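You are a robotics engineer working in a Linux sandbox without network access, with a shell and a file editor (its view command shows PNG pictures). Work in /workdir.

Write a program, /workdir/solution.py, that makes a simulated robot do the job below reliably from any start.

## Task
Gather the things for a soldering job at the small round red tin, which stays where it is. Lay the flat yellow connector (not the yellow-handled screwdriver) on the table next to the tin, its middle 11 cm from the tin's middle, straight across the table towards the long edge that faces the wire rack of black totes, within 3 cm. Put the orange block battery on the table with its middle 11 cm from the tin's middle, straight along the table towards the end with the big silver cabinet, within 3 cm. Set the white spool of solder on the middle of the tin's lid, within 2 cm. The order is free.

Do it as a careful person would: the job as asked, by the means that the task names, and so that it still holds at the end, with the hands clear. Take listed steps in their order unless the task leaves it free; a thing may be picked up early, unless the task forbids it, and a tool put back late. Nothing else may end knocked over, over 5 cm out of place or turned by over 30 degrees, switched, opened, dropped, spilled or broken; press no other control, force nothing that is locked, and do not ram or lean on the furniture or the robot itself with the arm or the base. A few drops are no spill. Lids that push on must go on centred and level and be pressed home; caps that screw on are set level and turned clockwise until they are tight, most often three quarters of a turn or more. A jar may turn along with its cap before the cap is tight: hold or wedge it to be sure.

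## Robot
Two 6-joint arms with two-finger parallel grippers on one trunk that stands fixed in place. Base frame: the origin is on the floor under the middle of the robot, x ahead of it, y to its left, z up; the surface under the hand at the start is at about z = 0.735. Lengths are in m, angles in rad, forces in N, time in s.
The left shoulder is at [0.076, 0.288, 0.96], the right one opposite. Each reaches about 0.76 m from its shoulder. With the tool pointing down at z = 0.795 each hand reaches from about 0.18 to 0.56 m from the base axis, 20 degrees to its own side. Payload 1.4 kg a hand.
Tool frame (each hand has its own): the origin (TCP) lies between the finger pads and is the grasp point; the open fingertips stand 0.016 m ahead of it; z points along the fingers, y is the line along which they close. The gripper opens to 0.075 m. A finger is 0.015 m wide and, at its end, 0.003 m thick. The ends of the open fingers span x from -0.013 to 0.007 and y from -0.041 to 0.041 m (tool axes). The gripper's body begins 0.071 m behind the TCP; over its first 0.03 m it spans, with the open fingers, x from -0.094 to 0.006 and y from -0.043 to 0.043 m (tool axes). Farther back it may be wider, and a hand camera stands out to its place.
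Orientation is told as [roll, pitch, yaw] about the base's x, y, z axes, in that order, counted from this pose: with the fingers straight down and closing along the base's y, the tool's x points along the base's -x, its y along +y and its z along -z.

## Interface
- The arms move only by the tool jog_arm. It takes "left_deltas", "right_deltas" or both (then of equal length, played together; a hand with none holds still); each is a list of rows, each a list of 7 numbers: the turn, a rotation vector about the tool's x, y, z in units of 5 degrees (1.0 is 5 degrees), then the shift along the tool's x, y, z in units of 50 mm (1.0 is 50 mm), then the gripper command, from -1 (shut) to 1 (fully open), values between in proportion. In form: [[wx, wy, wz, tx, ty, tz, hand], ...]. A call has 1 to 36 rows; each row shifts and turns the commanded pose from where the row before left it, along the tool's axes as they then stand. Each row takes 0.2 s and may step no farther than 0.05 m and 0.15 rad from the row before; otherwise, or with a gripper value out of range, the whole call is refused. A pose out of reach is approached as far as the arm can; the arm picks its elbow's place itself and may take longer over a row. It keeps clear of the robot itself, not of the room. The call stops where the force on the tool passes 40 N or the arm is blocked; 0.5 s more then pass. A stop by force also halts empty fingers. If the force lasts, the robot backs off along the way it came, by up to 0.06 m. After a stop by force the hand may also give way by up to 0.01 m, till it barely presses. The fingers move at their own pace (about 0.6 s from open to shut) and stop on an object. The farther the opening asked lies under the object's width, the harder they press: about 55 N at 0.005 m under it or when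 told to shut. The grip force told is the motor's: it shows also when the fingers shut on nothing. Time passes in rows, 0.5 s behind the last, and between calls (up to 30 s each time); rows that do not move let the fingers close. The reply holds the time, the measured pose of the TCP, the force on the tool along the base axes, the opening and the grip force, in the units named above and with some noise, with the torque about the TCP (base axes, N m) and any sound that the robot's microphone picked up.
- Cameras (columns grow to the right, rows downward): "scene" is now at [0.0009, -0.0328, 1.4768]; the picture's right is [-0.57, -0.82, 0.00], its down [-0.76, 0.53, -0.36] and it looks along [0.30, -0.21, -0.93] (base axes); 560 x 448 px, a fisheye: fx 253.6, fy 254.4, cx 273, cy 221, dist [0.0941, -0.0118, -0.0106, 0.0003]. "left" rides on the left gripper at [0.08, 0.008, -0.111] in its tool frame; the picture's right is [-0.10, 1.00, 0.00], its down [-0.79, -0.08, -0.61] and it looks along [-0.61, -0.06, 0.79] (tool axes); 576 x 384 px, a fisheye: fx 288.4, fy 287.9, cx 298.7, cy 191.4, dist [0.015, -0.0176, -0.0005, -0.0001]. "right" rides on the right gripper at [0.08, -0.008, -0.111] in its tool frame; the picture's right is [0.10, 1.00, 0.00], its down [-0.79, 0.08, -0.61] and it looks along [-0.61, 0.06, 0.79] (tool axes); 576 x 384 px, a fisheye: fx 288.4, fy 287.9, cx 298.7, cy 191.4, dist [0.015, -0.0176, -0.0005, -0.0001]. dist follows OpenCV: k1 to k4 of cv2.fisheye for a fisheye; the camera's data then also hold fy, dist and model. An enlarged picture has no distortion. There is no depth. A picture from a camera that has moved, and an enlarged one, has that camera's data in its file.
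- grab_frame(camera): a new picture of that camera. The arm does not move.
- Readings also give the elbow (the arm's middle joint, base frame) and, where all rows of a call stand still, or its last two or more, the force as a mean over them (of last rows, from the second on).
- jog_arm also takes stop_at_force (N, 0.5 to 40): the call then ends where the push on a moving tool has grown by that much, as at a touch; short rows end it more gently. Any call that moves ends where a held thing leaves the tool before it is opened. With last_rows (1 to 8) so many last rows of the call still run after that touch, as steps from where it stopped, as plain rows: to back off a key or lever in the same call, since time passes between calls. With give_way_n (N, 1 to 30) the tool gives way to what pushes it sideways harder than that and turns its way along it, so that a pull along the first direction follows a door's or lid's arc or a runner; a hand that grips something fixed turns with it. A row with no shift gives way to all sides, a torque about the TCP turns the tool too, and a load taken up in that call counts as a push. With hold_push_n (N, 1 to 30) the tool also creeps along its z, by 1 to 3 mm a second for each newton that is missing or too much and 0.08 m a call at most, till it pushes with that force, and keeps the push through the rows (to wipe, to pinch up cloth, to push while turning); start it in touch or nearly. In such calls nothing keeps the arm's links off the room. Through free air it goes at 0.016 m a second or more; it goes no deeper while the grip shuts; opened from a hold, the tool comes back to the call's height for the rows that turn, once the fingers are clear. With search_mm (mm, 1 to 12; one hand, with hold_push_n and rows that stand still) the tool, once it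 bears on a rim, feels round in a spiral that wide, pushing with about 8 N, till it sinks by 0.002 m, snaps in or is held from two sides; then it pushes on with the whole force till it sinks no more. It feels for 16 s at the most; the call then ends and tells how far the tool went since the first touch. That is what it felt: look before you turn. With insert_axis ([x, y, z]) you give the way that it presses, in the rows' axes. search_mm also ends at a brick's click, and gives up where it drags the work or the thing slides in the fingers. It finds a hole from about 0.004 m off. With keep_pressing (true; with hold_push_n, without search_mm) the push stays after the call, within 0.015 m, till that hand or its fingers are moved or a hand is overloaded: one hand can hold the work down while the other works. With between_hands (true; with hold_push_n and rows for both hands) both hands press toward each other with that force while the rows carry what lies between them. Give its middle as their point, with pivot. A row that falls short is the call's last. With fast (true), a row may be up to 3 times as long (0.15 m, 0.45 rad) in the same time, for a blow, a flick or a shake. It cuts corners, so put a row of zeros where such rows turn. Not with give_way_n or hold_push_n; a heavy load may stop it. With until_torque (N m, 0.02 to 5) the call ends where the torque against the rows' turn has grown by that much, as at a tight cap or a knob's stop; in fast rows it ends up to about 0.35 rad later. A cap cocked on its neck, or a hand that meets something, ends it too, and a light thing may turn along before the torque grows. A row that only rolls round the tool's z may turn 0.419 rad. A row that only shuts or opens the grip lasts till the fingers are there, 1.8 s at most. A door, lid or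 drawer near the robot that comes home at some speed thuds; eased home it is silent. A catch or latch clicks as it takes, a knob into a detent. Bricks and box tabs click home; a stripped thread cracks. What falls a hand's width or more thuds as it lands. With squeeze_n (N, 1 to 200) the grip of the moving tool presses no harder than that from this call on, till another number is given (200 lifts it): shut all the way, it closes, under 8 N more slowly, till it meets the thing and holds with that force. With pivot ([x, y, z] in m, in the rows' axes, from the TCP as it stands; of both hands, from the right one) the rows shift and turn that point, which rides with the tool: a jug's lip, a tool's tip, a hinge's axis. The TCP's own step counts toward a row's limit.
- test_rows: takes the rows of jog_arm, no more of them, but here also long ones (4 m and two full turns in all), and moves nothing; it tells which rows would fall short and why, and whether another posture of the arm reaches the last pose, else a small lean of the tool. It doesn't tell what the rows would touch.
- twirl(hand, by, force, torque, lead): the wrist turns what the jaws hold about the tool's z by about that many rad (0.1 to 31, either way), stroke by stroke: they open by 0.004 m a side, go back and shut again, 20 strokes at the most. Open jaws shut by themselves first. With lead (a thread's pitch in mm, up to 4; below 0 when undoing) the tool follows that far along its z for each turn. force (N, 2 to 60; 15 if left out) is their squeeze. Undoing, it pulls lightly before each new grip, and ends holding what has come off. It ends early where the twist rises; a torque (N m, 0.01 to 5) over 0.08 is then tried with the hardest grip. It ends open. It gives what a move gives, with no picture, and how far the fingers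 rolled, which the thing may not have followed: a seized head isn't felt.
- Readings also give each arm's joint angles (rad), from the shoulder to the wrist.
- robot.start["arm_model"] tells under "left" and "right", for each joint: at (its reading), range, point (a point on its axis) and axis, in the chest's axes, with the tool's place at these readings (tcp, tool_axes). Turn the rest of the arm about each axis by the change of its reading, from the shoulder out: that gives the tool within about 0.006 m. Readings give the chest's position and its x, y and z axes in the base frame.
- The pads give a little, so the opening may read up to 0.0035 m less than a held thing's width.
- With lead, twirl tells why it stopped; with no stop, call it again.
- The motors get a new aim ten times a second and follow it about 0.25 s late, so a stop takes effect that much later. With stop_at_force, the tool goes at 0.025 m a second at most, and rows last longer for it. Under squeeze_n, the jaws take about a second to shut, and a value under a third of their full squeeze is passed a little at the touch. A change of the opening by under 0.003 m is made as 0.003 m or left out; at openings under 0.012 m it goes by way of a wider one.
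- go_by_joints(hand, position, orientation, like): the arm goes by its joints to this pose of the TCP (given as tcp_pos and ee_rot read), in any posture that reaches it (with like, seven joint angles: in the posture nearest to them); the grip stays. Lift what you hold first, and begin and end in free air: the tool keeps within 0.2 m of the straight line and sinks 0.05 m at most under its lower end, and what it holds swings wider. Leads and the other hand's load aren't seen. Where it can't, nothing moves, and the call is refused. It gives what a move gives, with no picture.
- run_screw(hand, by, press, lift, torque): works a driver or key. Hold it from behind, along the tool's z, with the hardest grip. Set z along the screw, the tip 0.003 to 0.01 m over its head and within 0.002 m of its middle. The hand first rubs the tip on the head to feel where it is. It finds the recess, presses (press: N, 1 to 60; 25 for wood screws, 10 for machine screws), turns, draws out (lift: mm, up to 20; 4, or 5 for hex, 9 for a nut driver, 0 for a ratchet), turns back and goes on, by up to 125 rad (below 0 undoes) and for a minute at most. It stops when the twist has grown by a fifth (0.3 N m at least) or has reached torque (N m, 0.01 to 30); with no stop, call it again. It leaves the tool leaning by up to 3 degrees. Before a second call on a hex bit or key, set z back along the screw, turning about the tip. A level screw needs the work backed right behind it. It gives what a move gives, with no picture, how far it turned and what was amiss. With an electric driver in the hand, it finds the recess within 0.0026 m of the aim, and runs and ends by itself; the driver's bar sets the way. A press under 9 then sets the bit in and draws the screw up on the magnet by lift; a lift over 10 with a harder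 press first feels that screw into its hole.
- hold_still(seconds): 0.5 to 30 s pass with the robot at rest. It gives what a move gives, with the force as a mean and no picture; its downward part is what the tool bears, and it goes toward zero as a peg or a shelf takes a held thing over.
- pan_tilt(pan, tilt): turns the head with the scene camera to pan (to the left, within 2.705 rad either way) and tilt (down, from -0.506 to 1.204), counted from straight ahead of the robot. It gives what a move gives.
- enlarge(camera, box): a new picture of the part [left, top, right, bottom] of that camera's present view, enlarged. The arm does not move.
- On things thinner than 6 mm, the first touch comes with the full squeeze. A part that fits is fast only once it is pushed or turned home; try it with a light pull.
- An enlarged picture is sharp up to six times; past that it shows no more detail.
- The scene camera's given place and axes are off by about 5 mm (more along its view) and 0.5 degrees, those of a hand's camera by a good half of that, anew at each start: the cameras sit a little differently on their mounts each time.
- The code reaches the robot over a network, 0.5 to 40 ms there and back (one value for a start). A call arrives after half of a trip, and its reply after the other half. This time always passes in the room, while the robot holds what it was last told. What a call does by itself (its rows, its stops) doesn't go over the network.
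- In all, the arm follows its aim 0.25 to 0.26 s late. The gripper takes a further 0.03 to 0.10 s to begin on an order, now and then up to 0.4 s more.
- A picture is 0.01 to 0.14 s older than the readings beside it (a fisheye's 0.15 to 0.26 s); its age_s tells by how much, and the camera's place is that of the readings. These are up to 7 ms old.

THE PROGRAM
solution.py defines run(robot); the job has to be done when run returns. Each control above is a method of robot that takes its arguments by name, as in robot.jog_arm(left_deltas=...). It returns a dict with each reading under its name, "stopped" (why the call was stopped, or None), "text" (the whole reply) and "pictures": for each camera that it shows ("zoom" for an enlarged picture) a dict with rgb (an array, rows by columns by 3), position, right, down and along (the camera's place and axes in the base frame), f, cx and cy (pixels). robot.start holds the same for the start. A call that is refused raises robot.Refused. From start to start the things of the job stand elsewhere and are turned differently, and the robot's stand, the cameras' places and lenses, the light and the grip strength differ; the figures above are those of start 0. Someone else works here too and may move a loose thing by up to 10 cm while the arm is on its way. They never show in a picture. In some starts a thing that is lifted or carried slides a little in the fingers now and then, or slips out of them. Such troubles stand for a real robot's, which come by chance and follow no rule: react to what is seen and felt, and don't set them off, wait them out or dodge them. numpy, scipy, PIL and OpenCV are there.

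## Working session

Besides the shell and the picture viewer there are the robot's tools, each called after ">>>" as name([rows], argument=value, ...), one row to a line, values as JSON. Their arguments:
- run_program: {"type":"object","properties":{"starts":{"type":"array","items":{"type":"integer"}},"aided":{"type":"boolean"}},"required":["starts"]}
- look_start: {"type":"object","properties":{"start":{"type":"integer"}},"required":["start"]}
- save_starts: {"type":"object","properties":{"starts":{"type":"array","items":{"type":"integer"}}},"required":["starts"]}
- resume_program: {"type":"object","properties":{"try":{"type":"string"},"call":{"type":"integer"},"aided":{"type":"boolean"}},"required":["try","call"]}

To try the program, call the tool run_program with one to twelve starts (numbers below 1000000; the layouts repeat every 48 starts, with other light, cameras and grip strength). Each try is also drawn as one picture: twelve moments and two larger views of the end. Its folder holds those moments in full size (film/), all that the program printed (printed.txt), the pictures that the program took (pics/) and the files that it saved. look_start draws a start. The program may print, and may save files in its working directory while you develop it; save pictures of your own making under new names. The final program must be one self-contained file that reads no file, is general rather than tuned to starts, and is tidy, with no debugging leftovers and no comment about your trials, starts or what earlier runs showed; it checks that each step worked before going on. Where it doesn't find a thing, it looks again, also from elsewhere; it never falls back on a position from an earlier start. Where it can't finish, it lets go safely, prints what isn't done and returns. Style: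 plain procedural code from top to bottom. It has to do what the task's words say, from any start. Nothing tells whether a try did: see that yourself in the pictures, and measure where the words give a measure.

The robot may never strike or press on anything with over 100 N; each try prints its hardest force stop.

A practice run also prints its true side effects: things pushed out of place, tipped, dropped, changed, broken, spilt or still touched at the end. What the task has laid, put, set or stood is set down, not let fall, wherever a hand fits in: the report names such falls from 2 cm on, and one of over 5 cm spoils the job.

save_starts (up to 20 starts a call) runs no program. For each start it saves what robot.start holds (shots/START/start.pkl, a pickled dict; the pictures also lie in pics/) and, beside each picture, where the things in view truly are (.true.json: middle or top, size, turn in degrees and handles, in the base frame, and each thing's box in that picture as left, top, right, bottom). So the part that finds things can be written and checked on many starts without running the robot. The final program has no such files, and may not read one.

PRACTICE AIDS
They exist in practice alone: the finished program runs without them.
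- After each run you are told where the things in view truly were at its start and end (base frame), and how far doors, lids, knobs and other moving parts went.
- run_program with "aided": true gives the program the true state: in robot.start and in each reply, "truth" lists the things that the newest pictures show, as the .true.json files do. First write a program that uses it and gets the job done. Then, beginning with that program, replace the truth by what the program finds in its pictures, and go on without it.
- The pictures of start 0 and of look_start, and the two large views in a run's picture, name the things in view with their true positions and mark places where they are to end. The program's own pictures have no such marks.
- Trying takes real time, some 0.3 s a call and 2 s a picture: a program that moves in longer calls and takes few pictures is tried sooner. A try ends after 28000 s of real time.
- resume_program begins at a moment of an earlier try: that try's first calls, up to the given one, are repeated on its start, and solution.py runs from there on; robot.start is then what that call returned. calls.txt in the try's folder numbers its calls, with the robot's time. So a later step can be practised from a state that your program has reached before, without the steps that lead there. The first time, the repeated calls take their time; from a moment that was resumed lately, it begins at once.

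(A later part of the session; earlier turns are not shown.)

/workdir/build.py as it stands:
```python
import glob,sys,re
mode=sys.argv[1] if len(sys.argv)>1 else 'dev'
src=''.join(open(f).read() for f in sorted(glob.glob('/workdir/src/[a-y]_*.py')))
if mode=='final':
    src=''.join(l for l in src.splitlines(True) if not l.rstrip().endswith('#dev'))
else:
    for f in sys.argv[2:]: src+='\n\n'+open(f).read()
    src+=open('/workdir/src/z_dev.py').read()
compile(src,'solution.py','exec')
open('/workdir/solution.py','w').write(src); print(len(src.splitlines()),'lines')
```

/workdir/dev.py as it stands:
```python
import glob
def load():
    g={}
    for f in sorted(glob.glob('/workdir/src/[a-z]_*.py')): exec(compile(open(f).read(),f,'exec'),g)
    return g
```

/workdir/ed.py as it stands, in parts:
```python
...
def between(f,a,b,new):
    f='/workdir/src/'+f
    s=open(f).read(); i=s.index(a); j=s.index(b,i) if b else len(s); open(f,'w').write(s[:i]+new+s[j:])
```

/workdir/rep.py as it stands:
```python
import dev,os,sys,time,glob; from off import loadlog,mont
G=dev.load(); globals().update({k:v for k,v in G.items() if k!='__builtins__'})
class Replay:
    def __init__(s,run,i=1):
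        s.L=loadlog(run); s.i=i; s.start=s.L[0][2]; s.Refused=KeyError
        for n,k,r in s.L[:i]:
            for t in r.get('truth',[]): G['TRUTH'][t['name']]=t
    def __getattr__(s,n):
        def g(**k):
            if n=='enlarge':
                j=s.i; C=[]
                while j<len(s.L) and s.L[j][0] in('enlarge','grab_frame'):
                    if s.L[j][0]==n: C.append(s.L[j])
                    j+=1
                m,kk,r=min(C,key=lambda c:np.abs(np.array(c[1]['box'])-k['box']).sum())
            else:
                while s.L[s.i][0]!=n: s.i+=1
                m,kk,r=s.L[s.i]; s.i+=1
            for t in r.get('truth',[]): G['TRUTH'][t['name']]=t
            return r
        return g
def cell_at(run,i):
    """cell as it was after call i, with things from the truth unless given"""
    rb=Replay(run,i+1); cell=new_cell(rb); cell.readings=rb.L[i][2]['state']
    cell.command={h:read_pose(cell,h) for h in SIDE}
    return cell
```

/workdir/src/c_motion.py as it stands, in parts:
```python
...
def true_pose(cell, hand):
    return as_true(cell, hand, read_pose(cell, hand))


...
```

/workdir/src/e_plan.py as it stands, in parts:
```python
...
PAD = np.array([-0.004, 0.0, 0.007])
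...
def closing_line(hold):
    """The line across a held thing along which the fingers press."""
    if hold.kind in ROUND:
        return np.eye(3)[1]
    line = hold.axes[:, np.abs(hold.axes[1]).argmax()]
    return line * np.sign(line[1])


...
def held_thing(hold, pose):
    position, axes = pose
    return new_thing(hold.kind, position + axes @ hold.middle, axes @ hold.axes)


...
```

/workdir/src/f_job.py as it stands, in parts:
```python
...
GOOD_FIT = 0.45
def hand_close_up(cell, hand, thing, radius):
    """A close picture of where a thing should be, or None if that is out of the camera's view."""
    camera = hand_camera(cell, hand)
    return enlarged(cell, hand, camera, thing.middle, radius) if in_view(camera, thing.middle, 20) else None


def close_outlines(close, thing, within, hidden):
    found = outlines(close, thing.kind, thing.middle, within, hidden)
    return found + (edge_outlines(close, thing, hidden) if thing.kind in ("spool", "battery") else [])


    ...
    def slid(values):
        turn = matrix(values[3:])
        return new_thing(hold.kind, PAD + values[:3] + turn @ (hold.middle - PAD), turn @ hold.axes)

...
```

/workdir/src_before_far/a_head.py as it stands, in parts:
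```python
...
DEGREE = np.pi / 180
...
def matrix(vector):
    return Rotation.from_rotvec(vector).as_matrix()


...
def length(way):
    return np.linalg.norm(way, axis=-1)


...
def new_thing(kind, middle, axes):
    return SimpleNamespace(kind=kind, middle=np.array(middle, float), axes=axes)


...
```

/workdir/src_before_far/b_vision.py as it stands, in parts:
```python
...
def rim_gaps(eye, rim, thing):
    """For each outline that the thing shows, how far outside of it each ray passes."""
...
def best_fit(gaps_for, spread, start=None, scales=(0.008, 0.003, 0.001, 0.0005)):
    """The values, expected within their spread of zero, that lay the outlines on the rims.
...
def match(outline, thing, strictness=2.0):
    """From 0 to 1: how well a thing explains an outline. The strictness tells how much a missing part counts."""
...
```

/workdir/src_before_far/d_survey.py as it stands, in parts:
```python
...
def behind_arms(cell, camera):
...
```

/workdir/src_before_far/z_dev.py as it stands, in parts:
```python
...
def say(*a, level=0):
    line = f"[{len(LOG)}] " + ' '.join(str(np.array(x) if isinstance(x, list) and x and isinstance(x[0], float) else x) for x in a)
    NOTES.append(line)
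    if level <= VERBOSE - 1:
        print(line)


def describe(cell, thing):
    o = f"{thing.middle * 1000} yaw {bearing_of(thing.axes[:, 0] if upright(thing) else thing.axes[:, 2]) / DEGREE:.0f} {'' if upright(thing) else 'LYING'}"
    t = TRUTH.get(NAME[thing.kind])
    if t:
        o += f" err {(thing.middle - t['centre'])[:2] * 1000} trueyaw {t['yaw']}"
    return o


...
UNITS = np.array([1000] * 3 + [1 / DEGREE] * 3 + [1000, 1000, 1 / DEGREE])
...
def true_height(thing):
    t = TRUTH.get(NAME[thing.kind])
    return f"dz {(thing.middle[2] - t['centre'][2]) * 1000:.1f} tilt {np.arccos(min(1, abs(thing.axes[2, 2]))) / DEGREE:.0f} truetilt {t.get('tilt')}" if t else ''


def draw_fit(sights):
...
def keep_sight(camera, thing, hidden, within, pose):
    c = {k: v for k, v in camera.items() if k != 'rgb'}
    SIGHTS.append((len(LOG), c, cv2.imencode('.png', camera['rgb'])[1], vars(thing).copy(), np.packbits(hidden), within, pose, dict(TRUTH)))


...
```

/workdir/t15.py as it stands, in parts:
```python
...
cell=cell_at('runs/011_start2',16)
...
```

```bash
cd /workdir; cat src/z_dev.py; cat nt.sh nt2.sh t30.py; ls runs/048_start219 runs/048_start223
```

```text
# ---- development only
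import pickle, time, traceback
np.set_printoptions(precision=1, suppress=True, linewidth=200)
NAME = {'tin': 'flux tin lid', 'spool': 'solder spool', 'battery': 'block battery', 'connector': 'thermocouple connector'}
TRUTH = {}
NOTES = []
VERBOSE = 0
SHOWN = [0]
LOG = []


def say(*a, level=0):
    line = f"[{len(LOG)}] " + ' '.join(str(np.array(x) if isinstance(x, list) and x and isinstance(x[0], float) else x) for x in a)
    NOTES.append(line)
    if level <= VERBOSE - 1:
        print(line)


def describe(cell, thing):
    o = f"{thing.middle * 1000} yaw {bearing_of(thing.axes[:, 0] if upright(thing) else thing.axes[:, 2]) / DEGREE:.0f} {'' if upright(thing) else 'LYING'}"
    t = TRUTH.get(NAME[thing.kind])
    if t:
        o += f" err {(thing.middle - t['centre'])[:2] * 1000} trueyaw {t['yaw']}"
    return o


def show(name, rgb, *masks):
    im = rgb.copy()
    for m, c in zip(masks, [(255, 0, 255), (0, 0, 255), (0, 255, 0)]):
        im[m] = 0.5 * im[m] + 0.5 * np.array(c)
    SHOWN[0] += 1
    cv2.imwrite(f'dbg_{SHOWN[0]:02d}_{name}.jpg', im[..., ::-1])


def show_heights(h):
    im = cv2.applyColorMap(np.clip(h / 0.08 * 255, 0, 255).astype(np.uint8), cv2.COLORMAP_TURBO)[::-1, ::-1, ::-1]
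    show('heights', cv2.resize(im, None, fx=3, fy=3, interpolation=cv2.INTER_NEAREST))


UNITS = np.array([1000] * 3 + [1 / DEGREE] * 3 + [1000, 1000, 1 / DEGREE])
FITS = []


def tell_pose(pose):
    p, R = pose
    head = np.arctan2(-R[0, 1], R[1, 1]); z = turned('z', -head) @ R[:, 2]
    return f"{p * 1000} head {head / DEGREE:.0f} tilt {np.arctan2(z[0], np.hypot(z[1], z[2])) / DEGREE:.0f} bank {np.arcsin(R[2, 1]) / DEGREE:.0f}"


def tell_plan(cell, thing, plan):
    pose = pose_on(thing, plan.hold); h = plan.hand
    g = [gaps(cell, carried(pose, pts), [thing.kind]) for pts in (hand_points(h), both_fingers(plan.opening))]
    low = carried(pose, hand_points(h))[:, 2].min() - TABLE
    pad = (pose[0] + pose[1] @ PAD - thing.middle) @ thing.axes
    return (f"{h} cost {plan.cost:.1f} (place {plan.note[0]:.1f}) {tell_pose(pose)} pad {pad * 1000} open {plan.opening * 1000:.0f} gaps {np.array(g + [low]) * 1000}"
            f" spare {joints_for(h, *as_read(cell, h, pose))[1] * 1000:.0f} -> {tell_pose(plan.note[1])}")


def true_height(thing):
    t = TRUTH.get(NAME[thing.kind])
    return f"dz {(thing.middle[2] - t['centre'][2]) * 1000:.1f} tilt {np.arccos(min(1, abs(thing.axes[2, 2]))) / DEGREE:.0f} truetilt {t.get('tilt')}" if t else ''


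def draw_fit(sights):
    for ol, th in sights:
        sc = match(ol, th); key = (len(LOG), th.kind)
        if FITS and FITS[-1][0] == key:
            if FITS[-1][1] >= sc:
                continue
            FITS.pop()
        im = ol.camera['rgb'].copy(); im[ol.hidden] = im[ol.hidden] * .7 + np.array([0, 0, 70])
        for part in shape_of(th):
            cv2.polylines(im, [cv2.convexHull(to_pixels(ol.camera, part).round().astype(np.int32))], True, (255, 0, 255), 1)
        for p in to_pixels(ol.camera, ol.camera['position'] + ol.rim):
            cv2.circle(im, tuple(map(int, p.round())), 2, (0, 255, 0), -1)
        im = cv2.resize(im, (320, 320), interpolation=cv2.INTER_AREA)
        cv2.putText(im, f'{len(LOG)} {sc:.2f}', (5, 20), 0, .6, (255, 255, 0), 2)
        FITS.append((key, sc, im))


SIGHTS = []


def keep_sight(camera, thing, hidden, within, pose):
    c = {k: v for k, v in camera.items() if k != 'rgb'}
    SIGHTS.append((len(LOG), c, cv2.imencode('.png', camera['rgb'])[1], vars(thing).copy(), np.packbits(hidden), within, pose, dict(TRUTH)))


def save_fits():
    pickle.dump(SIGHTS, open('sights.pkl', 'wb'))
    if FITS:
        o = np.zeros((320 * ((len(FITS) + 5) // 6), 320 * 6, 3), np.uint8)
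        for k, f in enumerate(FITS):
            o[k // 6 * 320:k // 6 * 320 + 320, k % 6 * 320:k % 6 * 320 + 320] = f[2]
        cv2.imwrite('fits.jpg', o[..., ::-1])


class Log:
    def __init__(s, robot):
        s.r = robot; s.start = robot.start; s.Refused = robot.Refused
        s.keep('start', {}, robot.start)

    def keep(s, n, k, r):
        for t in r.get('truth', []) or []:
            TRUTH[t['name']] = t
        r = dict(r); r['pictures'] = {c: {a: b for a, b in p.items() if a != 'rgb'} for c, p in (r.get('pictures') or {}).items()}
        LOG.append((n, k, r))

    def __getattr__(s, n):
        f = getattr(s.r, n)

        def g(**k):
            r = f(**k); s.keep(n, k, r)
            return r
        return g


plain_run = globals().get('run')


def run(robot):
    try:
        plain_run(Log(robot))
    except Exception:
        NOTES.append(traceback.format_exc()); print(traceback.format_exc()[-900:])
    finally:
        save_fits()
        pickle.dump(LOG, open('log.pkl', 'wb'))
        open('notes.txt', 'w').write('\n'.join(NOTES) + '\n')


def truths():
    return ' '.join(f"{k[:4]} {np.array(TRUTH[n]['centre']) * 1000} {TRUTH[n]['yaw']}" for k, n in NAME.items() if n in TRUTH and k in ('connector', 'spool'))
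#!/bin/bash
# brief notes of a run
grep -v "   ease\|   down\|park lead\|warp\|  error\|  off \|saw tin 0 \|find scene.* \(1.0\|0.9[0-9]*\)$\|  hold " runs/$1/notes.txt | cut -c1-200
#!/bin/bash
# the connector's part of a run
awk '/plan connector/{on=1} /plan battery|plan spool/{on=0} on' runs/$1/notes.txt | grep -v "   down\|warp\|  off \|  hold \|saw tin\|both\|find scene" | cut -c1-${2:-165}
import glob,re,sys,numpy as np
for d in sorted(glob.glob('runs/0[23]*')):
    try: L=open(d+'/notes.txt').read().splitlines()
    except: continue
    kind=None; out=[]; holds=[]
    for l in L:
        m=re.search(r'saw (spool|battery|connector)',l)
        if m: kind=m.group(1)
        m=re.search(r'grip (0\.\d+)',l)
        if m: out.append(f'\n   {kind[:4]} w{float(m.group(1))*1000:.1f}')
        m=re.search(r'hold (-?[\d.]+) \[(.*)\]',l)
        if m: holds.append((float(m.group(1)),np.array(m.group(2).split(),float)))
        if 'held at' in l:
            if holds:
                s,v=max(holds,key=lambda h:h[0])
                big=np.abs(v[[0,2]]).max()>5 or abs(v[4])>12
                out.append(f' ({s:.1f}: {v[0]:.0f} {v[2]:.0f} r{v[4]:.0f}){"*" if big and s>.4 else ""}')
            holds=[]
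        if 'STOP' in l and 'left the tool' in l: out.append(' SLIP')
    print(d[5:],''.join(out).replace('\n  ',' |'))
runs/048_start219:
calls.txt
dbg_01_edge.jpg
dbg_02_bare.jpg
dbg_03_heights.jpg
dbg_04_bare.jpg
dbg_05_heights.jpg
dbg_06_bare.jpg
dbg_07_heights.jpg
dbg_08_bare.jpg
dbg_09_heights.jpg
dbg_10_bare.jpg
dbg_11_heights.jpg
film
film.png
fits.jpg
log.pkl
notes.txt
pics
printed.txt
sights.pkl
solution.py

runs/048_start223:
calls.txt
dbg_01_edge.jpg
dbg_02_bare.jpg
dbg_03_heights.jpg
dbg_04_bare.jpg
dbg_05_heights.jpg
dbg_06_bare.jpg
dbg_07_heights.jpg
dbg_08_bare.jpg
dbg_09_heights.jpg
film
film.png
fits.jpg
log.pkl
notes.txt
pics
printed.txt
sights.pkl
solution.py
```

```bash
cd /workdir; grep -v "   ease\|warp\|  off \|find scene" runs/048_start219/notes.txt | awk '/plan battery/{on=1} /plan spool/{on=0} on' | cut -c1-190 | head -130
```

```text
[41] plan battery right cost 0.6 (place 0.1) [516.6 130.2 763.5] head 45 tilt 42 bank 0 pad [0. 0. 2.] open 54 gaps [29.5 22.8 46.2] spare 37 -> [ 401.8 -169.8  763.5] head 40 tilt 42 bank 0
[45]   saw battery (1.0, 'colour', array([-3.5, -2.9, -3.9, -2.3, -1.1,  0.5,  1.2,  1. , -1.2]))
[45]   error [-3.5 -2.9 -3.9] [-2.3 -1.1  0.5]
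[45] plan battery right cost 0.9 (place 0.1) [517.7 131.4 763.5] head 44 tilt 42 bank 0 pad [0. 0. 2.] open 54 gaps [32.5 22.  46.2] spare 33 -> [ 401.8 -169.8  763.5] head 40 tilt 42 bank 0
[50]   saw battery (1.0, 'colour', array([ 0.7, -1.1, -2.4, -0.7, -0.1, -0.1, -0.1, -0. ,  0.5]))
[50]   error [-2.8 -4.  -6.3] [-3.  -1.2  0.4]
[55]   saw battery (1.0, 'colour', array([ 0.5, -0.4,  0.2, -0.5,  0.3, -0.1, -0.2,  0.1,  0.5]))
[55]   error [-2.2 -4.4 -6.2] [-3.5 -0.9  0.3]
[58]   lowered [-0.2  0.3  1. ] height 13.289521113473812 spare 36.97555068542352 [1.  0.8 2.1]
[59]   grip 0.025 58.4
[62]   hold 0.38 [ -3.9  -0.6   8.2  -0.8 -10.8  -0.5]
[62]   hold 0.38 [ -3.8  -0.6   8.1  -1.1 -10.8  -0.6]
[62]   hold 0.44 [  1.   -0.3   2.6  -0.8 -21.9  -0.3]
[62]   hold 0.4 [-5.1 -0.   9.7 -0.6 23.5 -0.6]
[62]   hold 0.33 [-0.8 -0.3 -0.9 -0.7 -1.8 -0.4]
[62]   hold 0.33 [-0.8 -0.3 -0.9 -0.8 -1.8 -0.4]
[62]   hold 0.29 [ 0.6 -0.4 -3.2 -0.8 -6.2 -0.2]
[62]   hold 0.24 [-2.9 -0.3  2.6 -1.1 11.4 -0.5]
[62]   hold 0.31 [-0.9 -0.3 -1.1 -0.3  0.2 -0.1]
[62]   hold 0.31 [-0.9 -0.3 -1.1 -0.3  0.2 -0.1]
[62]   hold 0.2 [  1.7  -0.4  -3.8  -1.  -11.8  -0.3]
[62]   hold 0.19 [-2.7 -0.3  2.3  0.6 12.2  0.3]
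[62]   hold 0.34 [ 1.2 -6.1 -5.6 -4.9 -3.8 -2.9]
[62]   hold 0.34 [ 1.2 -6.1 -5.6 -5.1 -3.8 -2.9]
[62]   hold 0.31 [  3.   -6.3  -3.5  -6.2 -20.   -0.9]
[62]   hold 0.27 [ 0.7 -7.1 -5.3 -0.4 17.2 -1.3]
[62]   held at [517.2 130.7 763.9] yaw -45   0.44
[62]   placing 0.19 [ 402.8 -168.5  770. ] head 39 tilt 20 bank -0
[65]   saw tin (1.0, 'colour', array([-4.8, -2.7,  4.9,  1.8, -0.2,  0.7,  0. ,  0. ,  0. ]))
[65]   error [-7.  -7.1 -1.3] [-1.7 -1.2  0.9]
[67]   hold 0.86 [ 5.4 -0.2 -5.1 -1.4 -8.5 -0.6]
[67]   hold 0.86 [ 5.4 -0.2 -5.1 -1.3 -8.5 -0.5]
[67]   hold 0.85 [ 6.1 -0.2 -5.8 -1.5 -9.7 -0.6]
[67]   hold 0.88 [ 4.7 -0.1 -4.3 -1.4 -7.6 -0.6]
[67]   hold 0.6 [ 1.7 -0.1 -5.6 -1.   4.1 -0.7]
[67]   hold 0.6 [ 1.7 -0.  -5.6 -0.8  4.  -0.6]
[67]   hold 0.57 [ 3.9 -0.  -6.8 -0.7 -1.8 -0.6]
[67]   hold 0.51 [-0.9 -0.1 -4.4 -0.8 13.8 -0.7]
[67]   hold 0.28 [  2.9  -3.7  -4.  -10.5  -3.6   0.9]
[67]   hold 0.28 [  2.7  -3.5  -3.6 -10.7  -2.9  -0.3]
[67]   hold 0.11 [  6.   -2.8  -7.   -4.2 -14.7   9.5]
[67]   hold 0.18 [-0.4 -6.  -6.7 -2.4 15.8 -3.1]
[67]   held at [ 398.9 -170.2  852.5] yaw -48   0.88
[67]   placing 0.09 [ 407.6 -164.3  767.6] head 38 tilt 13 bank -1
[72]    down [ 407.1 -164.   783.3] lead [-2.1 -0.3 -3.9] [0.4 0.4 1.3]
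[73]    down [ 407.3 -164.3  781. ] lead [-2.3 -0.  -3.6] [-0.3 -0.6  1.2]
[74]    down [ 407.4 -163.7  780.1] lead [-2.4 -0.6 -4.7] [ 0.5 -1.   1.4]
[75]    down [ 407.  -163.8  777.5] lead [-2.  -0.5 -4.1] [0.8 0.  1.2]
[76]    down [ 407.6 -163.9  776.1] lead [-2.6 -0.4 -4.7] [-0.4  0.4  1. ]
[77]    down [ 406.6 -164.4  773. ] lead [-1.6  0.1 -3.6] [1.6 0.2 0.7]
[78]    down [ 406.8 -163.9  770.5] lead [-1.8 -0.4 -3.1] [-0.4 -0.5  2.1]
[79]    down [ 406.7 -163.9  768. ] lead [-1.7 -0.4 -2.6] [-0.6 -0.5  1.6]
[80]    down [ 406.8 -164.   768. ] lead [-1.8 -0.3 -4.6] [ 1.5 -0.6  2.3]
[81]    down [ 406.8 -164.   767.8] lead [-1.8 -0.3 -6.4] [0.2 0.7 3.8]
[82]    down [ 406.9 -163.9  767.6] lead [-1.9 -0.4 -8.2] [ 1.1 -0.2  5.5]
[83]    down [ 407.  -163.9  767.6] lead [ -2.   -0.4 -10.2] [-0.3 -0.7  5.6]
[84]   touch [-0.4  0.3  0.5]
[108] plan connector left cost 3.7 (place 0.6) [682.7  60.2 753.5] head -14 tilt 50 bank 0 pad [-16.7  -0.    6. ] open 43 gaps [18.6 15.9 17.9] spare 22 -> [505.5 -33.7 753.5] head -60 tilt
[108] plan battery right cost 11.0 (place 10.2) [ 426.  -154.1  754.5] head 40 tilt 12 bank -0 pad [-0.  5.  0.] open 54 gaps [44.7 18.1 74.8] spare 147 -> [ 403.6 -168.4  754.5] head 40 til
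[140] plan battery right cost 11.0 (place 10.2) [ 426.  -154.2  754.5] head 40 tilt 12 bank -0 pad [-0.  5.  0.] open 54 gaps [44.7 18.1 74.8] spare 147 -> [ 403.8 -168.4  754.5] head 40 til
[143]   saw connector (1.0, 'colour', array([-3. , -1.4,  0. , -1.2,  0.1, -0.1,  0.8,  0.6, -2. ]))
[143]   error [-3.  -1.4  0. ] [-1.2  0.1 -0.1]
[143] plan connector left cost 3.5 (place 0.5) [683.8  61.6 753.7] head -16 tilt 48 bank 0 pad [-16.7  -0.    6. ] open 43 gaps [19.7 18.9 21.8] spare 13 -> [505.6 -33.7 753.7] head -60 tilt
[146]   saw connector (1.0, 'colour', array([-0.8, -1.9, -0.2, -0.3,  0.5, -0.2,  0.4,  0.6,  0.3]))
[146]   error [-3.8 -3.3 -0.2] [-1.5  0.6 -0.2]
[151]   saw connector (0.98, 'colour', array([-2.2,  0.7, -1.3, -0.6, -1.7, -0. ,  0.3, -0.2, -0.1]))
[151]   error [-6.1 -2.6 -1.5] [-2.1 -1.1 -0.3]
[153]   lowered [ 3.5 -0.2 -3.8] height 4.289521113473804 spare 5.637445469822477 [-0.8  1.2  1.4]
[154]   grip 0.025 57.8
[157]   hold 0.87 [ 0.3  0.2 -2.  -0.6  0.6  1.5]
[157]   hold 0.84 [ 0.3  0.4 -2.  -0.3  0.6  1.8]
[157]   hold 0.85 [-0.4  0.4 -0.9 -0.3  0.4  2. ]
[157]   hold 0.79 [ 6.2  0.7 -5.3 -5.  12.5 -1.3]
[157]   hold 0.88 [ 1.3  0.2 -1.1 -0.4 -1.2  1.4]
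[157]   hold 0.87 [ 1.3  0.2 -1.1 -0.4 -1.2  1.4]
[157]   hold 0.88 [ 1.2  0.2 -0.8 -0.4 -1.3  1.4]
[157]   hold 0.66 [ 8.7  0.  -7.2 -4.  14.4  1.4]
[157]   held at [697.3  60.3 756.7] yaw -17   0.88
[157]   placing 0.87 [508.  -38.3 754.3] head -59 tilt 43 bank -1
[159]   unseen tin hidden
[161]   hold 0.48 [ 0.8  0.5  0.3  0.6  2.9 -1.1]
[161]   hold 0.48 [ 0.8  0.5  0.3  0.5  2.9 -1.2]
[161]   hold 0.48 [ 0.5  0.4  0.8  0.6  2.8 -1.1]
[161]   hold 0.35 [ 5.5  0.8 -0.9 -0.9 15.2 -1.2]
[161]   hold 0.45 [ 0.8  0.5  0.3  0.6  2.9 -1.1]
[161]   hold 0.45 [ 0.8  0.5  0.3  0.5  2.9 -1.2]
[161]   hold 0.45 [ 0.5  0.4  0.8  0.6  2.8 -1.1]
[161]   hold 0.32 [ 5.5  0.8 -0.9 -0.9 15.2 -1.2]
[161]   held at [519.9 -51.3 857.6] yaw -59   0.48
[161]   placing 0.52 [507.5 -38.2 754.9] head -60 tilt 46 bank 0
[166]    down [506.9 -38.3 770.6] lead [-1.6 -1.9 -3.7] [-1.   0.8  1. ]
[167]    down [508.  -38.  770.5] lead [-2.7 -2.2 -5.6] [-3.7  2.2  2.9]
[168]    down [507.6 -38.7 768.8] lead [-2.3 -1.5 -5.9] [-3.5  2.7  2.3]
[169]    down [507.4 -39.  766.7] lead [-2.1 -1.2 -5.8] [-1.5  1.4  0.8]
[170]    down [506.2 -38.7 762.5] lead [-0.9 -1.5 -3.6] [-1.   0.1  1.1]
[171]    down [506.3 -38.8 760.8] lead [-1.  -1.4 -3.9] [-2.   1.6  0.7]
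[172]    down [507.2 -38.5 760. ] lead [-1.9 -1.7 -5.1] [-1.6  1.   1.4]
[173]    down [506.8 -38.5 757.4] lead [-1.5 -1.7 -4.5] [1.  0.  2.5]
[174]    down [507.4 -39.4 756.4] lead [-2.1 -0.8 -5.5] [ 0.6 -0.2  1.6]
[175]    down [507.7 -39.1 755.3] lead [-2.4 -1.1 -6.4] [0.8 0.7 1.1]
[176]    down [506.9 -39.6 753.1] lead [-1.6 -0.6 -6.2] [-2.2  1.7  2.7]
[177]    down [508.  -39.8 753. ] lead [-2.7 -0.4 -8.1] [ 0.6 -0.1  2.2]
[178]    down [509.  -40.8 752.5] lead [-3.7  0.6 -9.6] [-1.5  1.2  2.7]
[179]    down [509.9 -41.2 752.1] lead [ -4.6   1.  -11.2] [-4.5  2.9  2.5]
[180]    down [511.5 -42.  751.4] lead [ -6.2   1.8 -12.5] [-5.1  1.9  4.1]
[181]    down [512.  -42.4 751.2] lead [ -6.7   2.2 -14.3] [-3.7  2.4  3.2]
[182]   touch [ 4.7 -4.1 -3.4]
[206] plan battery right cost 11.0 (place 10.2) [ 426.  -154.1  754.5] head 40 tilt 12 bank 0 pad [-0.  5.  0.] open 54 gaps [44.7 18.1 74.8] spare 147 -> [ 403.6 -168.4  754.5] head 40 tilt
[209]   saw battery (1.0, 'whole', array([-2.5, -6.9,  4.1, -0.7,  0.1,  0.2,  1.1,  2.1, -2.4]))
[210]   saw tin (1.0, 'colour', array([-7.3, -9.2, -0.4, -0.6, -1.2,  1.2,  0. ,  0. ,  0. ]))
[210]   both 1.0 [-5.7 -8.2  1.4 -1.2 -1.   1.9 -0.7 -0.7 -0.6]
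[210]   error [-5.7 -8.2  1.4] [-1.2 -1.   1.9]
[210] plan battery right cost 11.1 (place 10.2) [ 425.2 -154.8  754.5] head 39 tilt 12 bank 0 pad [-0.  5.  0.] open 54 gaps [44.9 18.6 74.8] spare 138 -> [ 403.6 -168.4  754.5] head 40 tilt
[213]   saw battery (1.0, 'colour', array([-0.3, -1.4,  0. ,  0.3, -1.3, -0. ,  0.7,  0.6,  0.2]))
[214]   saw tin (1.0, 'colour', array([ 1. ,  0. , -1.3, -0.2, -0.2,  0. ,  0. ,  0. ,  0. ]))
[214]   both 1.0 [ 1.   0.8  0.  -1.  -0.2  0.   0.5  1.   0.2]
[214]   error [-4.7 -7.4  1.4] [-2.2 -1.2  1.9]
[218]   saw battery (1.0, 'colour', array([-0.4,  0.1, -0.6,  0.7, -0.8, -0. ,  0.2,  0. ,  0.1]))
[219]   saw tin (1.0, 'colour', array([ 0.1,  0.6, -0.9,  0.3,  0. ,  0.1,  0. ,  0. ,  0. ]))
[219]   both 1.0 [-0.   0.4 -0.5  0.2 -0.1  0.   0.   0.   0.1]
[219]   error [-4.7 -6.9  0.9] [-2.  -1.3  1.9]
[221]   lowered [-1.3 -1.  -0.1] height 2.825466376035979 spare 138.36386315970083 [-0.7 -1.3  1.3]
[222]   grip 0.025 58.1
[225]   hold 0.4 [ 0.5  0.7 -1.3 -3.3  6.3 -3.2]
[225]   hold 0.4 [ 0.5  0.7 -1.3 -3.4  6.3 -3.1]
[225]   hold 0.42 [ 0.3  0.8 -1.1 -4.   5.3 -3.2]
[225]   hold 0.39 [ 0.7  1.  -0.4 -4.3 11.1 -4. ]
[225]   hold 0.53 [ 0.6 -0.3 -1.8  1.5  5.2  0.1]
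[225]   hold 0.53 [ 0.6 -0.3 -1.8  1.5  5.2  0.1]
[225]   hold 0.49 [ 0.5 -0.1 -2.   0.6  2.6 -0.4]
```

View /workdir/runs/048_start219/fits.jpg

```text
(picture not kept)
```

```bash
cd /workdir; cat > t50.py <<'E'
import glob,re,numpy as np
for d in sorted(glob.glob('runs/0[34]*')):
    try: L=open(d+'/notes.txt').read().splitlines()
    except: continue
    kind=None; out=[]; holds=[]
    for l in L:
        m=re.search(r'saw (spool|battery|connector)',l)
        if m: kind=m.group(1)
        if kind!='battery': continue
        m=re.search(r'grip (0\.\d+)',l)
        if m: out.append(f' | w{float(m.group(1))*1000:.0f}')
        m=re.search(r'hold (-?[\d.]+) \[(.*)\]',l)
        if m: holds.append((float(m.group(1)),np.array(m.group(2).split(),float)))
        if 'held at' in l:
            if holds:
                s,v=max(holds,key=lambda h:h[0])
                out.append(f' ({s:.2f}: {v[0]:.0f} {v[2]:.0f} r{v[3]:.0f},{v[4]:.0f})'+('*' if s>.4 and max(abs(v[4]),abs(v[3]))>7 else ''))
            m=re.search(r'truetilt (\S+)',l)
            if m: out.append('T'+m.group(1))
            holds=[]
        m=re.search(r'touch \[(.*)\]',l)
        if m: out.append(f' dz{float(m.group(1).split()[2]):.0f}')
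        if 'STOP' in l and 'left the tool' in l: out.append(' SLIP')
    if out: print(d[5:].replace('start',''),''.join(out))
E
python t50.py
```

```text
030_100  | w25 (0.94: 1 -1 r-0,-0) (0.95: -0 -1 r0,-0) dz-0
030_124  | w16 (0.93: -1 -2 r0,0) (0.95: -0 -1 r-0,1) dz-1
030_54  | w25 (0.94: -1 -3 r-1,-0) (0.98: 0 0 r-0,-0) dz-1
031_104  | w25 (0.95: -0 -0 r0,-0) (0.97: -0 1 r-0,0) dz1
031_105  | w25 (0.96: 0 0 r0,0) (0.95: -1 0 r-1,0) dz-0
031_107  | w25 (0.92: 0 0 r2,-0) (0.97: -0 0 r-1,0) dz0
031_112  | w16 (0.99: -0 -0 r0,-0) (0.99: -0 0 r0,-0) dz-1
031_115  | w16 (0.95: -0 -0 r-1,0) (0.99: 0 -1 r0,-0) dz0
031_116  | w25 (0.93: 0 0 r0,0) (0.99: -1 0 r-0,0) dz-2
031_96  | w16 (0.86: 1 -1 r1,-0) (0.98: 0 0 r-0,0) dz-2
031_99  | w25 (0.88: -0 -1 r-0,-0) (0.86: 2 2 r2,-2) dz0
032_119  | w16 (0.89: 0 -0 r1,-0) (0.98: 0 -0 r-0,-0) dz1
032_120  | w16 (0.98: 1 -0 r-0,0) (0.99: 0 -1 r-0,-0) dz-1
032_121  | w25 (0.95: 1 0 r1,-0) (0.97: -0 0 r-0,0) dz2
032_122  | w16 (0.94: -2 -0 r-0,-0) (0.98: -0 2 r-0,-0) dz-0
032_123  | w16 (0.91: -1 1 r2,2) (0.96: -0 0 r1,0) dz5
032_127  | w25 (0.49: 1 -9 r-3,-17)* (0.74: 1 -1 r1,-6) | w16 (0.87: 1 -1 r2,-0) (0.98: 0 -0 r1,-0) dz4
032_128  | w25 (0.80: -0 0 r0,0) (0.90: 0 -0 r-0,-0) dz-0
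032_129  | w16 (0.78: -2 1 r-0,-1) (0.78: 1 -0 r0,4) dz-0
032_130  | w25 (0.96: 0 -2 r-0,-1) (0.99: 0 -0 r0,-0) dz-2
032_132  | w25 (0.82: -1 -0 r-5,1) (0.83: 0 -1 r-2,0) dz5
032_161  | w16 (0.88: 2 -2 r-2,-4) (0.90: -0 1 r1,3) dz-2
032_166  | w25 (0.94: -0 -1 r-0,-0) (0.94: -0 0 r0,0) dz-1
033_117  | w16 (0.95: -1 -0 r0,-1) (0.98: 0 0 r-0,0) dz-2
033_133  | w25 (0.95: -0 -0 r-0,0) (0.96: 2 2 r-0,-1) dz2
033_134  | w16 (0.97: 0 -1 r1,-0) (0.98: 0 -0 r-0,-0) dz-1
033_135  | w25 (0.88: -1 1 r-0,0) (0.96: -0 3 r-0,-1) dz-4
033_136  | w16 (0.92: -0 0 r-0,-0) (0.98: -0 -0 r0,0) dz-2
033_137  | w25 (0.93: 1 -1 r0,-0) (0.99: -0 -0 r-0,0) dz1
033_138  | w25 (0.89: -1 1 r-1,1) (0.91: 1 -1 r0,-1) dz5
033_139  | w16 (0.97: -1 -0 r-0,1) (0.98: -0 0 r0,0) dz-1
033_140  | w16 (0.96: 0 -1 r0,-1) (0.99: -0 -0 r0,-0) dz2
033_142  | w25 (0.96: -1 0 r-1,0) (0.92: 2 6 r0,-0) dz2
033_143  | w16 (0.93: 1 -1 r-0,2) (0.98: -0 -0 r-0,0) dz-2
033_172  | w16 (0.81: 5 10 r-0,-8)* (0.82: 6 12 r1,-2) dz-1
037_107  | w25 (0.97: -0 -1 r0,-0)T1 (0.99: -0 -0 r-0,0)T3 dz-1
037_117  | w16 (0.95: -0 0 r1,-0)T2 (0.98: 0 -0 r-1,-0)T1 dz-2
037_143  | w16 (0.94: 2 -0 r1,1)T2 (0.93: 4 -0 r1,-4)T5 dz2
037_172  | w16 (0.88: -0 0 r2,0)T2 (0.97: 1 -1 r-0,-1)T0 dz-2
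038_124  | w16 (0.97: 0 0 r-0,0) (0.97: -0 -0 r0,-0) dz-1
038_150  | w25 (0.91: 0 -0 r-1,0) (0.98: -0 1 r-0,0) dz-1
038_165  | w16 (0.97: 2 -0 r0,1) (0.99: 0 -0 r0,-0) dz-2
038_191  | w25 (0.95: 2 -1 r-0,0) (0.99: -0 -0 r0,-0) dz8 | w25 (0.51: 2 -7 r-0,-2) (0.58: -1 7 r4,4) dz7 | w25 (0.01: 9 -6 r-2,-6) (0.98: 1 -1 r0,0) dz5
044_117  | w16 (0.96: 1 -1 r-0,-0) (0.99: 0 -1 r0,-0) dz-2
044_143  | w16 (0.93: 4 1 r-0,-2) (0.97: 0 0 r0,-2) dz-2
044_150  | w25 (0.91: -0 -1 r-0,-0) (0.98: -0 0 r-0,0) dz-2
044_191  | w25 (0.95: 0 -1 r-0,-1) (0.98: 0 -0 r0,-0) dz0
045_196  | w25 (0.91: 1 6 r-0,-1) (0.95: -0 3 r1,1) dz-0
045_200  | w25 (0.96: 0 0 r-0,-0) (0.97: -0 0 r0,0) dz0
045_201  | w25 (0.76: 3 16 r-1,-3) (0.98: -1 1 r0,0) dz-1
045_202  | w25 (0.93: 0 -3 r-0,-1) (0.97: -0 -0 r-0,-0) dz-1
045_203  | w16 (0.60: 0 1 r-7,-0) (0.83: 0 0 r1,1) dz1
045_204  | w16 (0.97: -0 0 r-0,0) (0.99: -0 0 r0,0) dz4
045_206  | w16 (0.94: 0 -0 r0,-0) (0.96: -0 -0 r0,0) dz5
045_207  | w16 (0.83: -4 -5 r-0,0) (0.97: 1 -2 r0,-1) dz-2
045_208  | w16 (0.37: -3 -4 r-3,-19) (0.46: -0 -2 r-3,-0) dz0
045_209  | w16 (0.87: 1 -1 r-1,2) (0.90: 0 -0 r0,-0) dz-1
045_220  | w16 (0.95: 0 -1 r-0,-1) (0.97: 0 -1 r0,-0) dz-2
045_225  | w16 (0.89: 5 -4 r-0,-3) (0.97: 0 2 r0,0) dz2
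046_150  | w25 (0.91: -1 -2 r0,-1)T2 (0.98: 0 1 r-0,0)T4 dz-2
046_191  | w25 (0.96: -0 -2 r-0,-0)T2 (0.98: 0 -0 r-0,-0)T2 dz-0
046_204  | w16 (0.95: 2 3 r-0,-0)T2 (0.99: -0 0 r-0,0)T1 dz4
046_206  | w16 (0.80: 7 12 r-1,-2)T1 (0.99: 0 -0 r0,-0)T2 dz5
047_192  | w16 (0.86: 1 -1 r-0,-0) (0.99: -0 0 r0,0) dz-3
047_193  | w16 (0.80: 2 -2 r-0,0) (0.94: 0 -0 r-0,-1) dz1
047_194  | w16 (0.88: 0 0 r1,1) (0.95: -0 0 r-1,-1) dz-1
047_195  | w25 (0.95: -1 0 r0,0) (0.96: 1 -1 r-0,-0) dz-1
047_197  | w25 (0.94: -0 0 r-0,1) (0.98: -0 -0 r-1,0) dz-2
047_199  | w16 (0.93: -0 0 r0,-1) (0.98: -0 0 r0,0) dz1
047_205  | w16 (0.92: 1 -0 r-0,0) (0.98: 1 -1 r1,-0) dz3
047_210  | w25 (0.94: -0 1 r-0,-0) (0.97: 1 2 r-0,-1) dz-0
047_211  | w16 (0.96: 1 -0 r0,-0) (0.92: 1 5 r-0,-4) dz1
047_212  | w25 (0.90: -1 -2 r0,0) (0.98: 0 -0 r0,-0) dz1
047_214  | w25 (0.98: 1 0 r-0,0) (0.97: -0 0 r-1,-0) dz-2
047_215  | w16 (0.85: -1 -0 r0,-0) (0.99: -0 -0 r-0,-0) dz0
048_216  | w16 (0.96: 0 -1 r0,-0) (0.99: 0 -0 r-0,-0) dz-1
048_217  | w25 (0.92: -0 0 r0,-0) (0.94: 0 -0 r1,0) dz-1
048_218  | w16 (0.95: 1 0 r0,-0) (0.98: -0 0 r-0,0) dz0
048_219  | w25 (0.44: 1 3 r-1,-22)* (0.88: 5 -4 r-1,-8)* dz0 | w25 (0.58: 1 -2 r0,2) (0.52: 0 0 r-5,4) dz0
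048_221  | w25 (0.96: -0 1 r-0,-0) (0.98: -0 1 r0,0) dz-1
048_222  | w16 (0.87: 2 -2 r-6,-0) (0.99: -0 0 r-1,-0) dz2
048_223  | w25 (0.60: 0 -3 r-3,-4) (0.59: 0 -2 r-4,-18)* dz10
048_224  | w25 (0.95: 0 1 r1,1) (0.99: 0 -0 r0,-0) dz0
048_226  | w25 (0.91: 1 -1 r-1,0) (0.99: -0 0 r0,-0) dz-2
048_227  | w25 (0.93: 1 -2 r-0,-1) (0.98: 0 -0 r0,-0) dz-0
048_229  | w25 (0.92: -0 1 r-1,0) (0.98: -0 -0 r-0,0) dz-0
048_230  | w16 (0.95: 1 -0 r0,-0) (0.99: 0 -0 r-0,-0) dz-2
```

```bash
cd /workdir; sed -e "s/kind!='battery'/kind!=sys.argv[1]/; s/import glob/import sys,glob/" t50.py > t51.py; echo SPOOL; python t51.py spool | grep '\*'; python t51.py spool | wc -l; echo CONN; python t51.py connector | grep '\*'; python t51.py connector | wc -l
```

```text
SPOOL
031_104  | w56 SLIP | w55 (0.56: -1 -8 r-1,-8)* (0.25: 8 -17 r0,-4) dz12
86
CONN
030_100  | w25 (-0.03: -0 -2 r0,-2) (0.46: -6 4 r-23,5)* dz-1
030_124  | w25 (-0.02: -3 -3 r0,2) (0.73: -0 -3 r-24,4)* dz-2
031_116  | w25 (0.91: -1 -1 r-0,0) (0.75: 8 11 r0,48)* | w25 (0.72: 0 -4 r2,2) (0.82: -3 9 r-1,5) dz-7
032_128  | w25 (0.80: -4 -0 r2,0) (0.42: 0 4 r-0,12)* dz-9
033_142  | w25 (0.73: -4 8 r-8,-0)* (0.91: -0 3 r0,-2) dz-2
033_172  | w25 (0.76: -1 -3 r-27,5)* dz2
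037_172  | w25 SLIP | w25 (-0.09: 1 -2 r-3,-9)T8 (0.76: 8 3 r-17,4)*T10 dz-0
038_124  | w25 (0.76: -1 6 r-18,3)* dz-3
044_117  | w25 (0.75: -7 9 r0,8)* (0.76: 1 0 r0,2) dz-9
044_143  | w26 (0.65: -6 8 r8,0)* SLIP | w25 (0.89: -1 2 r0,3) (0.32: 1 1 r6,7) dz-3
044_150  | w26 (0.76: -1 13 r-14,5)* dz11
044_191  | w25 (0.55: -4 8 r9,-7)* (0.86: -1 4 r0,8)* dz-7
045_196  | w25 (0.76: -4 -4 r-28,4)* dz3
045_202  | w25 (0.06: 2 -0 r-1,4) (0.76: 3 -3 r-18,4)* dz-0
045_206  | w26 (0.78: -0 -1 r14,4)* (0.89: 1 1 r2,3) dz-3
045_209  | w25 (0.72: -1 2 r10,0)* (0.67: -1 2 r-0,1) dz-2
046_150  | w0 | w0 | w25 (0.71: -6 1 r8,-1)*T16 (0.82: -1 2 r2,0)T7 dz-2
046_191  | w25 (0.63: -4 8 r5,-5)T15 (0.72: -3 5 r-1,7)*T8 dz-9
046_204  | w25 (0.71: 1 4 r8,-1)*T12 (0.85: 1 -4 r-0,1)T3 dz0
046_206  | w25 (0.83: -0 -0 r8,2)*T12 (0.66: 1 1 r1,2)T4 dz-4
047_192  | w25 (0.26: -6 5 r6,-0) (0.53: -0 2 r-3,9)* dz-10
047_193  | w25 (0.75: -5 6 r4,8)* (0.54: -1 4 r0,-0) dz-10
047_210  | w25 (0.57: -1 -6 r2,2) (0.76: -4 6 r-11,-5)* dz-1
047_212  | w25 (0.16: 1 1 r0,0) (0.42: 3 6 r-10,10)* dz-9
048_224  | w25 (0.80: 1 4 r-3,12)* (0.56: 2 4 r1,5) dz-5
87
```

```bash
cd /workdir; cat t32.py; grep -v "   ease\|warp\|  off \|find scene\|  hold \|   down" runs/048_start223/notes.txt | awk '/plan battery/{on=1} /plan spool/{on=0} on' | cut -c1-190 | head -40
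```

```text
from rep import *
import sys,pickle,os
G['show']=G['show_heights']=lambda *a:None
def load(run):
    if os.path.exists(f'runs/{run}/cell.pkl'):
        return SimpleNamespace(**pickle.load(open(f'runs/{run}/cell.pkl','rb')))
    v,keep=pickle.load(open(f'runs/{run}/pair.pkl','rb')); cell=SimpleNamespace(**v); top,other,feet=keep['top'],keep['other'],keep['feet']
    heights=G['clutter_heights'](cell,feet,top,other)
    solid = (np.arange(0, TALLEST + 0.05, VOXEL) < heights[..., None] + VOXEL / 2) & (heights[..., None] > 0)
    cell.clutter = SimpleNamespace(corner=feet[0, 0], tops=(feet + heights[..., None] * UP)[heights > 0], distance=ndimage.distance_transform_edt(~solid, VOXEL).astype(np.float32))
    pickle.dump(vars(cell),open(f'runs/{run}/cell.pkl','wb'))
    return cell
if __name__=='__main__':
  for run in sys.argv[1:]:
    cell=load(run)
    for err in ([0,0,0],[-.012,0,0],[-.008,0,-.008],[.008,0,0]):
        cell.error={h:(np.array(err,float),np.eye(3)) for h in SIDE}
        t=time.time(); best_plan(cell,cell.things['connector'],spot_for(cell,'connector'),SIDE); print(run[-3:],err,G['NOTES'][-1][19:160].split('->')[0],'%.0fs'%(time.time()-t))
[105] plan battery left cost 1.2 (place 0.2) [231.6 421.9 772. ] head 24 tilt -24 bank 0 pad [0. 0. 5.] open 54 gaps [29.9 28.  63.7] spare 189 -> [408.2 172.7 772. ] head 30 tilt -24 bank 0
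[109]   saw battery (1.0, 'whole', array([ 9.3,  1.2, -4.8,  0.9, -2.3,  0.4, -1.8,  0.2, -1.3]))
[110]   saw tin (0.99, 'colour', array([ 7. ,  5.1, -9.1,  0.6, -2.5,  2.5,  0. ,  0. ,  0. ]))
[110]   both 0.98 [10.7  3.7 -6.2  1.5 -2.1  1.7 -0.5  2.6  0. ]
[110]   error [10.7  3.7 -6.2] [ 1.5 -2.1  1.7]
[110] plan battery left cost 1.5 (place 0.2) [231.1 424.5 769. ] head 24 tilt -24 bank 0 pad [0. 0. 2.] open 54 gaps [29.3 28.8 60.7] spare 191 -> [408.3 172.6 769. ] head 40 tilt -24 bank 0
[113]   saw battery (0.99, 'whole', array([ 0.4,  0.3, -2.4, -0.8,  2.1, -0. , -0.1, -0.1,  0.2]))
[114]   saw tin (1.0, 'colour', array([-1.2, -0.1, -5.8, -0.1, -0.3, -0.2,  0. ,  0. ,  0. ]))
[114]   both 0.88 [-0.8 -1.  -3.6  0.5  0.1 -0.1  0.3 -0.2  0.1]
[114]   error [ 9.9  2.7 -9.8] [ 1.9 -1.9  1.6]
[118]   saw battery (0.99, 'whole', array([ 1.1, -0.7,  1. , -0.4,  1.1, -0. ,  0. ,  0.2,  0.2]))
[119]   saw tin (1.0, 'colour', array([-0. , -1.1, -0.9, -0.2, -0.2, -0.1,  0. ,  0. ,  0. ]))
[119]   both 0.95 [ 0.7 -1.1  0.5  0.1  0.  -0.3 -0.1 -0.   0.1]
[119]   error [10.6  1.6 -9.3] [ 2.  -1.9  1.3]
[121]   lowered [-1.   0.1 -0. ] height 17.371354238140846 spare 189.18030845295237 [0.  0.2 1.7]
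[122]   grip 0.0251 52.1
[125]   held at [240.4 426.8 795.9] yaw 115   0.6
[125]   placing 0.35 [408.1 170.8 766. ] head 49 tilt -28 bank -4
[128]   saw tin (0.97, 'colour', array([-0.1, -3.5,  2.1, -0.4,  0.8,  0.5,  0. ,  0. ,  0. ]))
[128]   error [10.4 -1.9 -7.2] [ 1.6 -1.1  1.8]
[130]   held at [410.2 169.6 886. ] yaw 142   0.59
[130]   placing 1.34 [405.5 174.  763.3] head 49 tilt -43 bank -8
[142]   touch [-0.5 -1.4  9.7]
```

```bash
cd /workdir; cat rep.py | head -30; cat ed.py; python - <<'E'
from ed import *
between('f_job.py','def measured_hold(cell, hand, hold):','# ------------------------------------------------------------ moving a thing','''def slid(hold, values):
    """The hold after the thing has shifted and turned between the pads."""
    turn = matrix(values[3:])
    return new_thing(hold.kind, PAD + values[:3] + turn @ (hold.middle - PAD), turn @ hold.axes)


def measured_hold(cell, hand, hold):
    """The hold as the hand's camera shows it.

    Any thing may slide in the fingers. The small ones sit square between the pads;
    the long connector may stay askew, or swing about the line between them.
    """
    squared = np.r_[0, 0, 0, np.cross(closing_line(hold), [0, 1, 0])]
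    if hold.kind == "connector":
        guesses, play = [np.zeros(6), squared] + [np.r_[0, 0, 0, 0, swing * DEGREE, 0] for swing in (-15, 15)], [6, 8, 6]
    else:
        hold, guesses, play = slid(hold, squared), [np.zeros(6)], [1.5, 1.5, 1.5]
    spread = np.r_[0.006, 0.003, 0.006, np.radians(play)]

    cell.readings = cell.robot.hold_still(seconds=0.5)
    pose = true_pose(cell, hand)
    close = hand_close_up(cell, hand, held_thing(hold, pose), 0.06)
    found = close_outlines(close, held_thing(hold, pose), 0.035, behind_arms(cell, close)) if close else []
    close and keep_sight(close, held_thing(hold, pose), behind_arms(cell, close), 0.02, pose)  #dev
    best, best_score = hold, GOOD_FIT - 0.05
    for outline, guess in product(found, guesses):
        values = guess + best_fit(lambda trial: [rim_gaps(close["position"], outline.rim,
                                                          held_thing(slid(hold, guess + trial), pose))], spread)
        score = match(outline, held_thing(slid(hold, values), pose), 1.0) - 0.08 * min(length(values / spread), 3)
        draw_fit([(outline, held_thing(slid(hold, values), pose))])  #dev
        say('  hold', round(score, 2), values * UNITS[:6], level=1)  #dev
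        if score > best_score:
            best, best_score = slid(hold, values), score
    say('  held at', describe(cell, held_thing(best, pose)), true_height(held_thing(best, pose)), round(best_score, 2), level=1)  #dev
    return best


''')
E
sed -n '/^def slid/,/^def holding/p' src/f_job.py | tail -12; python build.py dev
```

```text
import dev,os,sys,time,glob; from off import loadlog,mont
G=dev.load(); globals().update({k:v for k,v in G.items() if k!='__builtins__'})
class Replay:
    def __init__(s,run,i=1):
        s.L=loadlog(run); s.i=i; s.start=s.L[0][2]; s.Refused=KeyError
        for n,k,r in s.L[:i]:
            for t in r.get('truth',[]): G['TRUTH'][t['name']]=t
    def __getattr__(s,n):
        def g(**k):
            if n=='enlarge':
                j=s.i; C=[]
                while j<len(s.L) and s.L[j][0] in('enlarge','grab_frame'):
                    if s.L[j][0]==n: C.append(s.L[j])
                    j+=1
                m,kk,r=min(C,key=lambda c:np.abs(np.array(c[1]['box'])-k['box']).sum())
            else:
                while s.L[s.i][0]!=n: s.i+=1
                m,kk,r=s.L[s.i]; s.i+=1
            for t in r.get('truth',[]): G['TRUTH'][t['name']]=t
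            return r
        return g
def cell_at(run,i):
    """cell as it was after call i, with things from the truth unless given"""
    rb=Replay(run,i+1); cell=new_cell(rb); cell.readings=rb.L[i][2]['state']
    cell.command={h:read_pose(cell,h) for h in SIDE}
    return cell
def sub(f,a,b,n=1):
    f='/workdir/src/'+f
    s=open(f).read(); assert s.count(a)>=1,(f,a); open(f,'w').write(s.replace(a,b) if n==0 else s.replace(a,b,n))
def between(f,a,b,new):
    f='/workdir/src/'+f
    s=open(f).read(); i=s.index(a); j=s.index(b,i) if b else len(s); open(f,'w').write(s[:i]+new+s[j:])
        score = match(outline, held_thing(slid(hold, values), pose), 1.0) - 0.08 * min(length(values / spread), 3)
        draw_fit([(outline, held_thing(slid(hold, values), pose))])  #dev
        say('  hold', round(score, 2), values * UNITS[:6], level=1)  #dev
        if score > best_score:
            best, best_score = slid(hold, values), score
    say('  held at', describe(cell, held_thing(best, pose)), true_height(held_thing(best, pose)), round(best_score, 2), level=1)  #dev
    return best


# ------------------------------------------------------------ moving a thing

def holding(cell, hand):
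1767 lines
```

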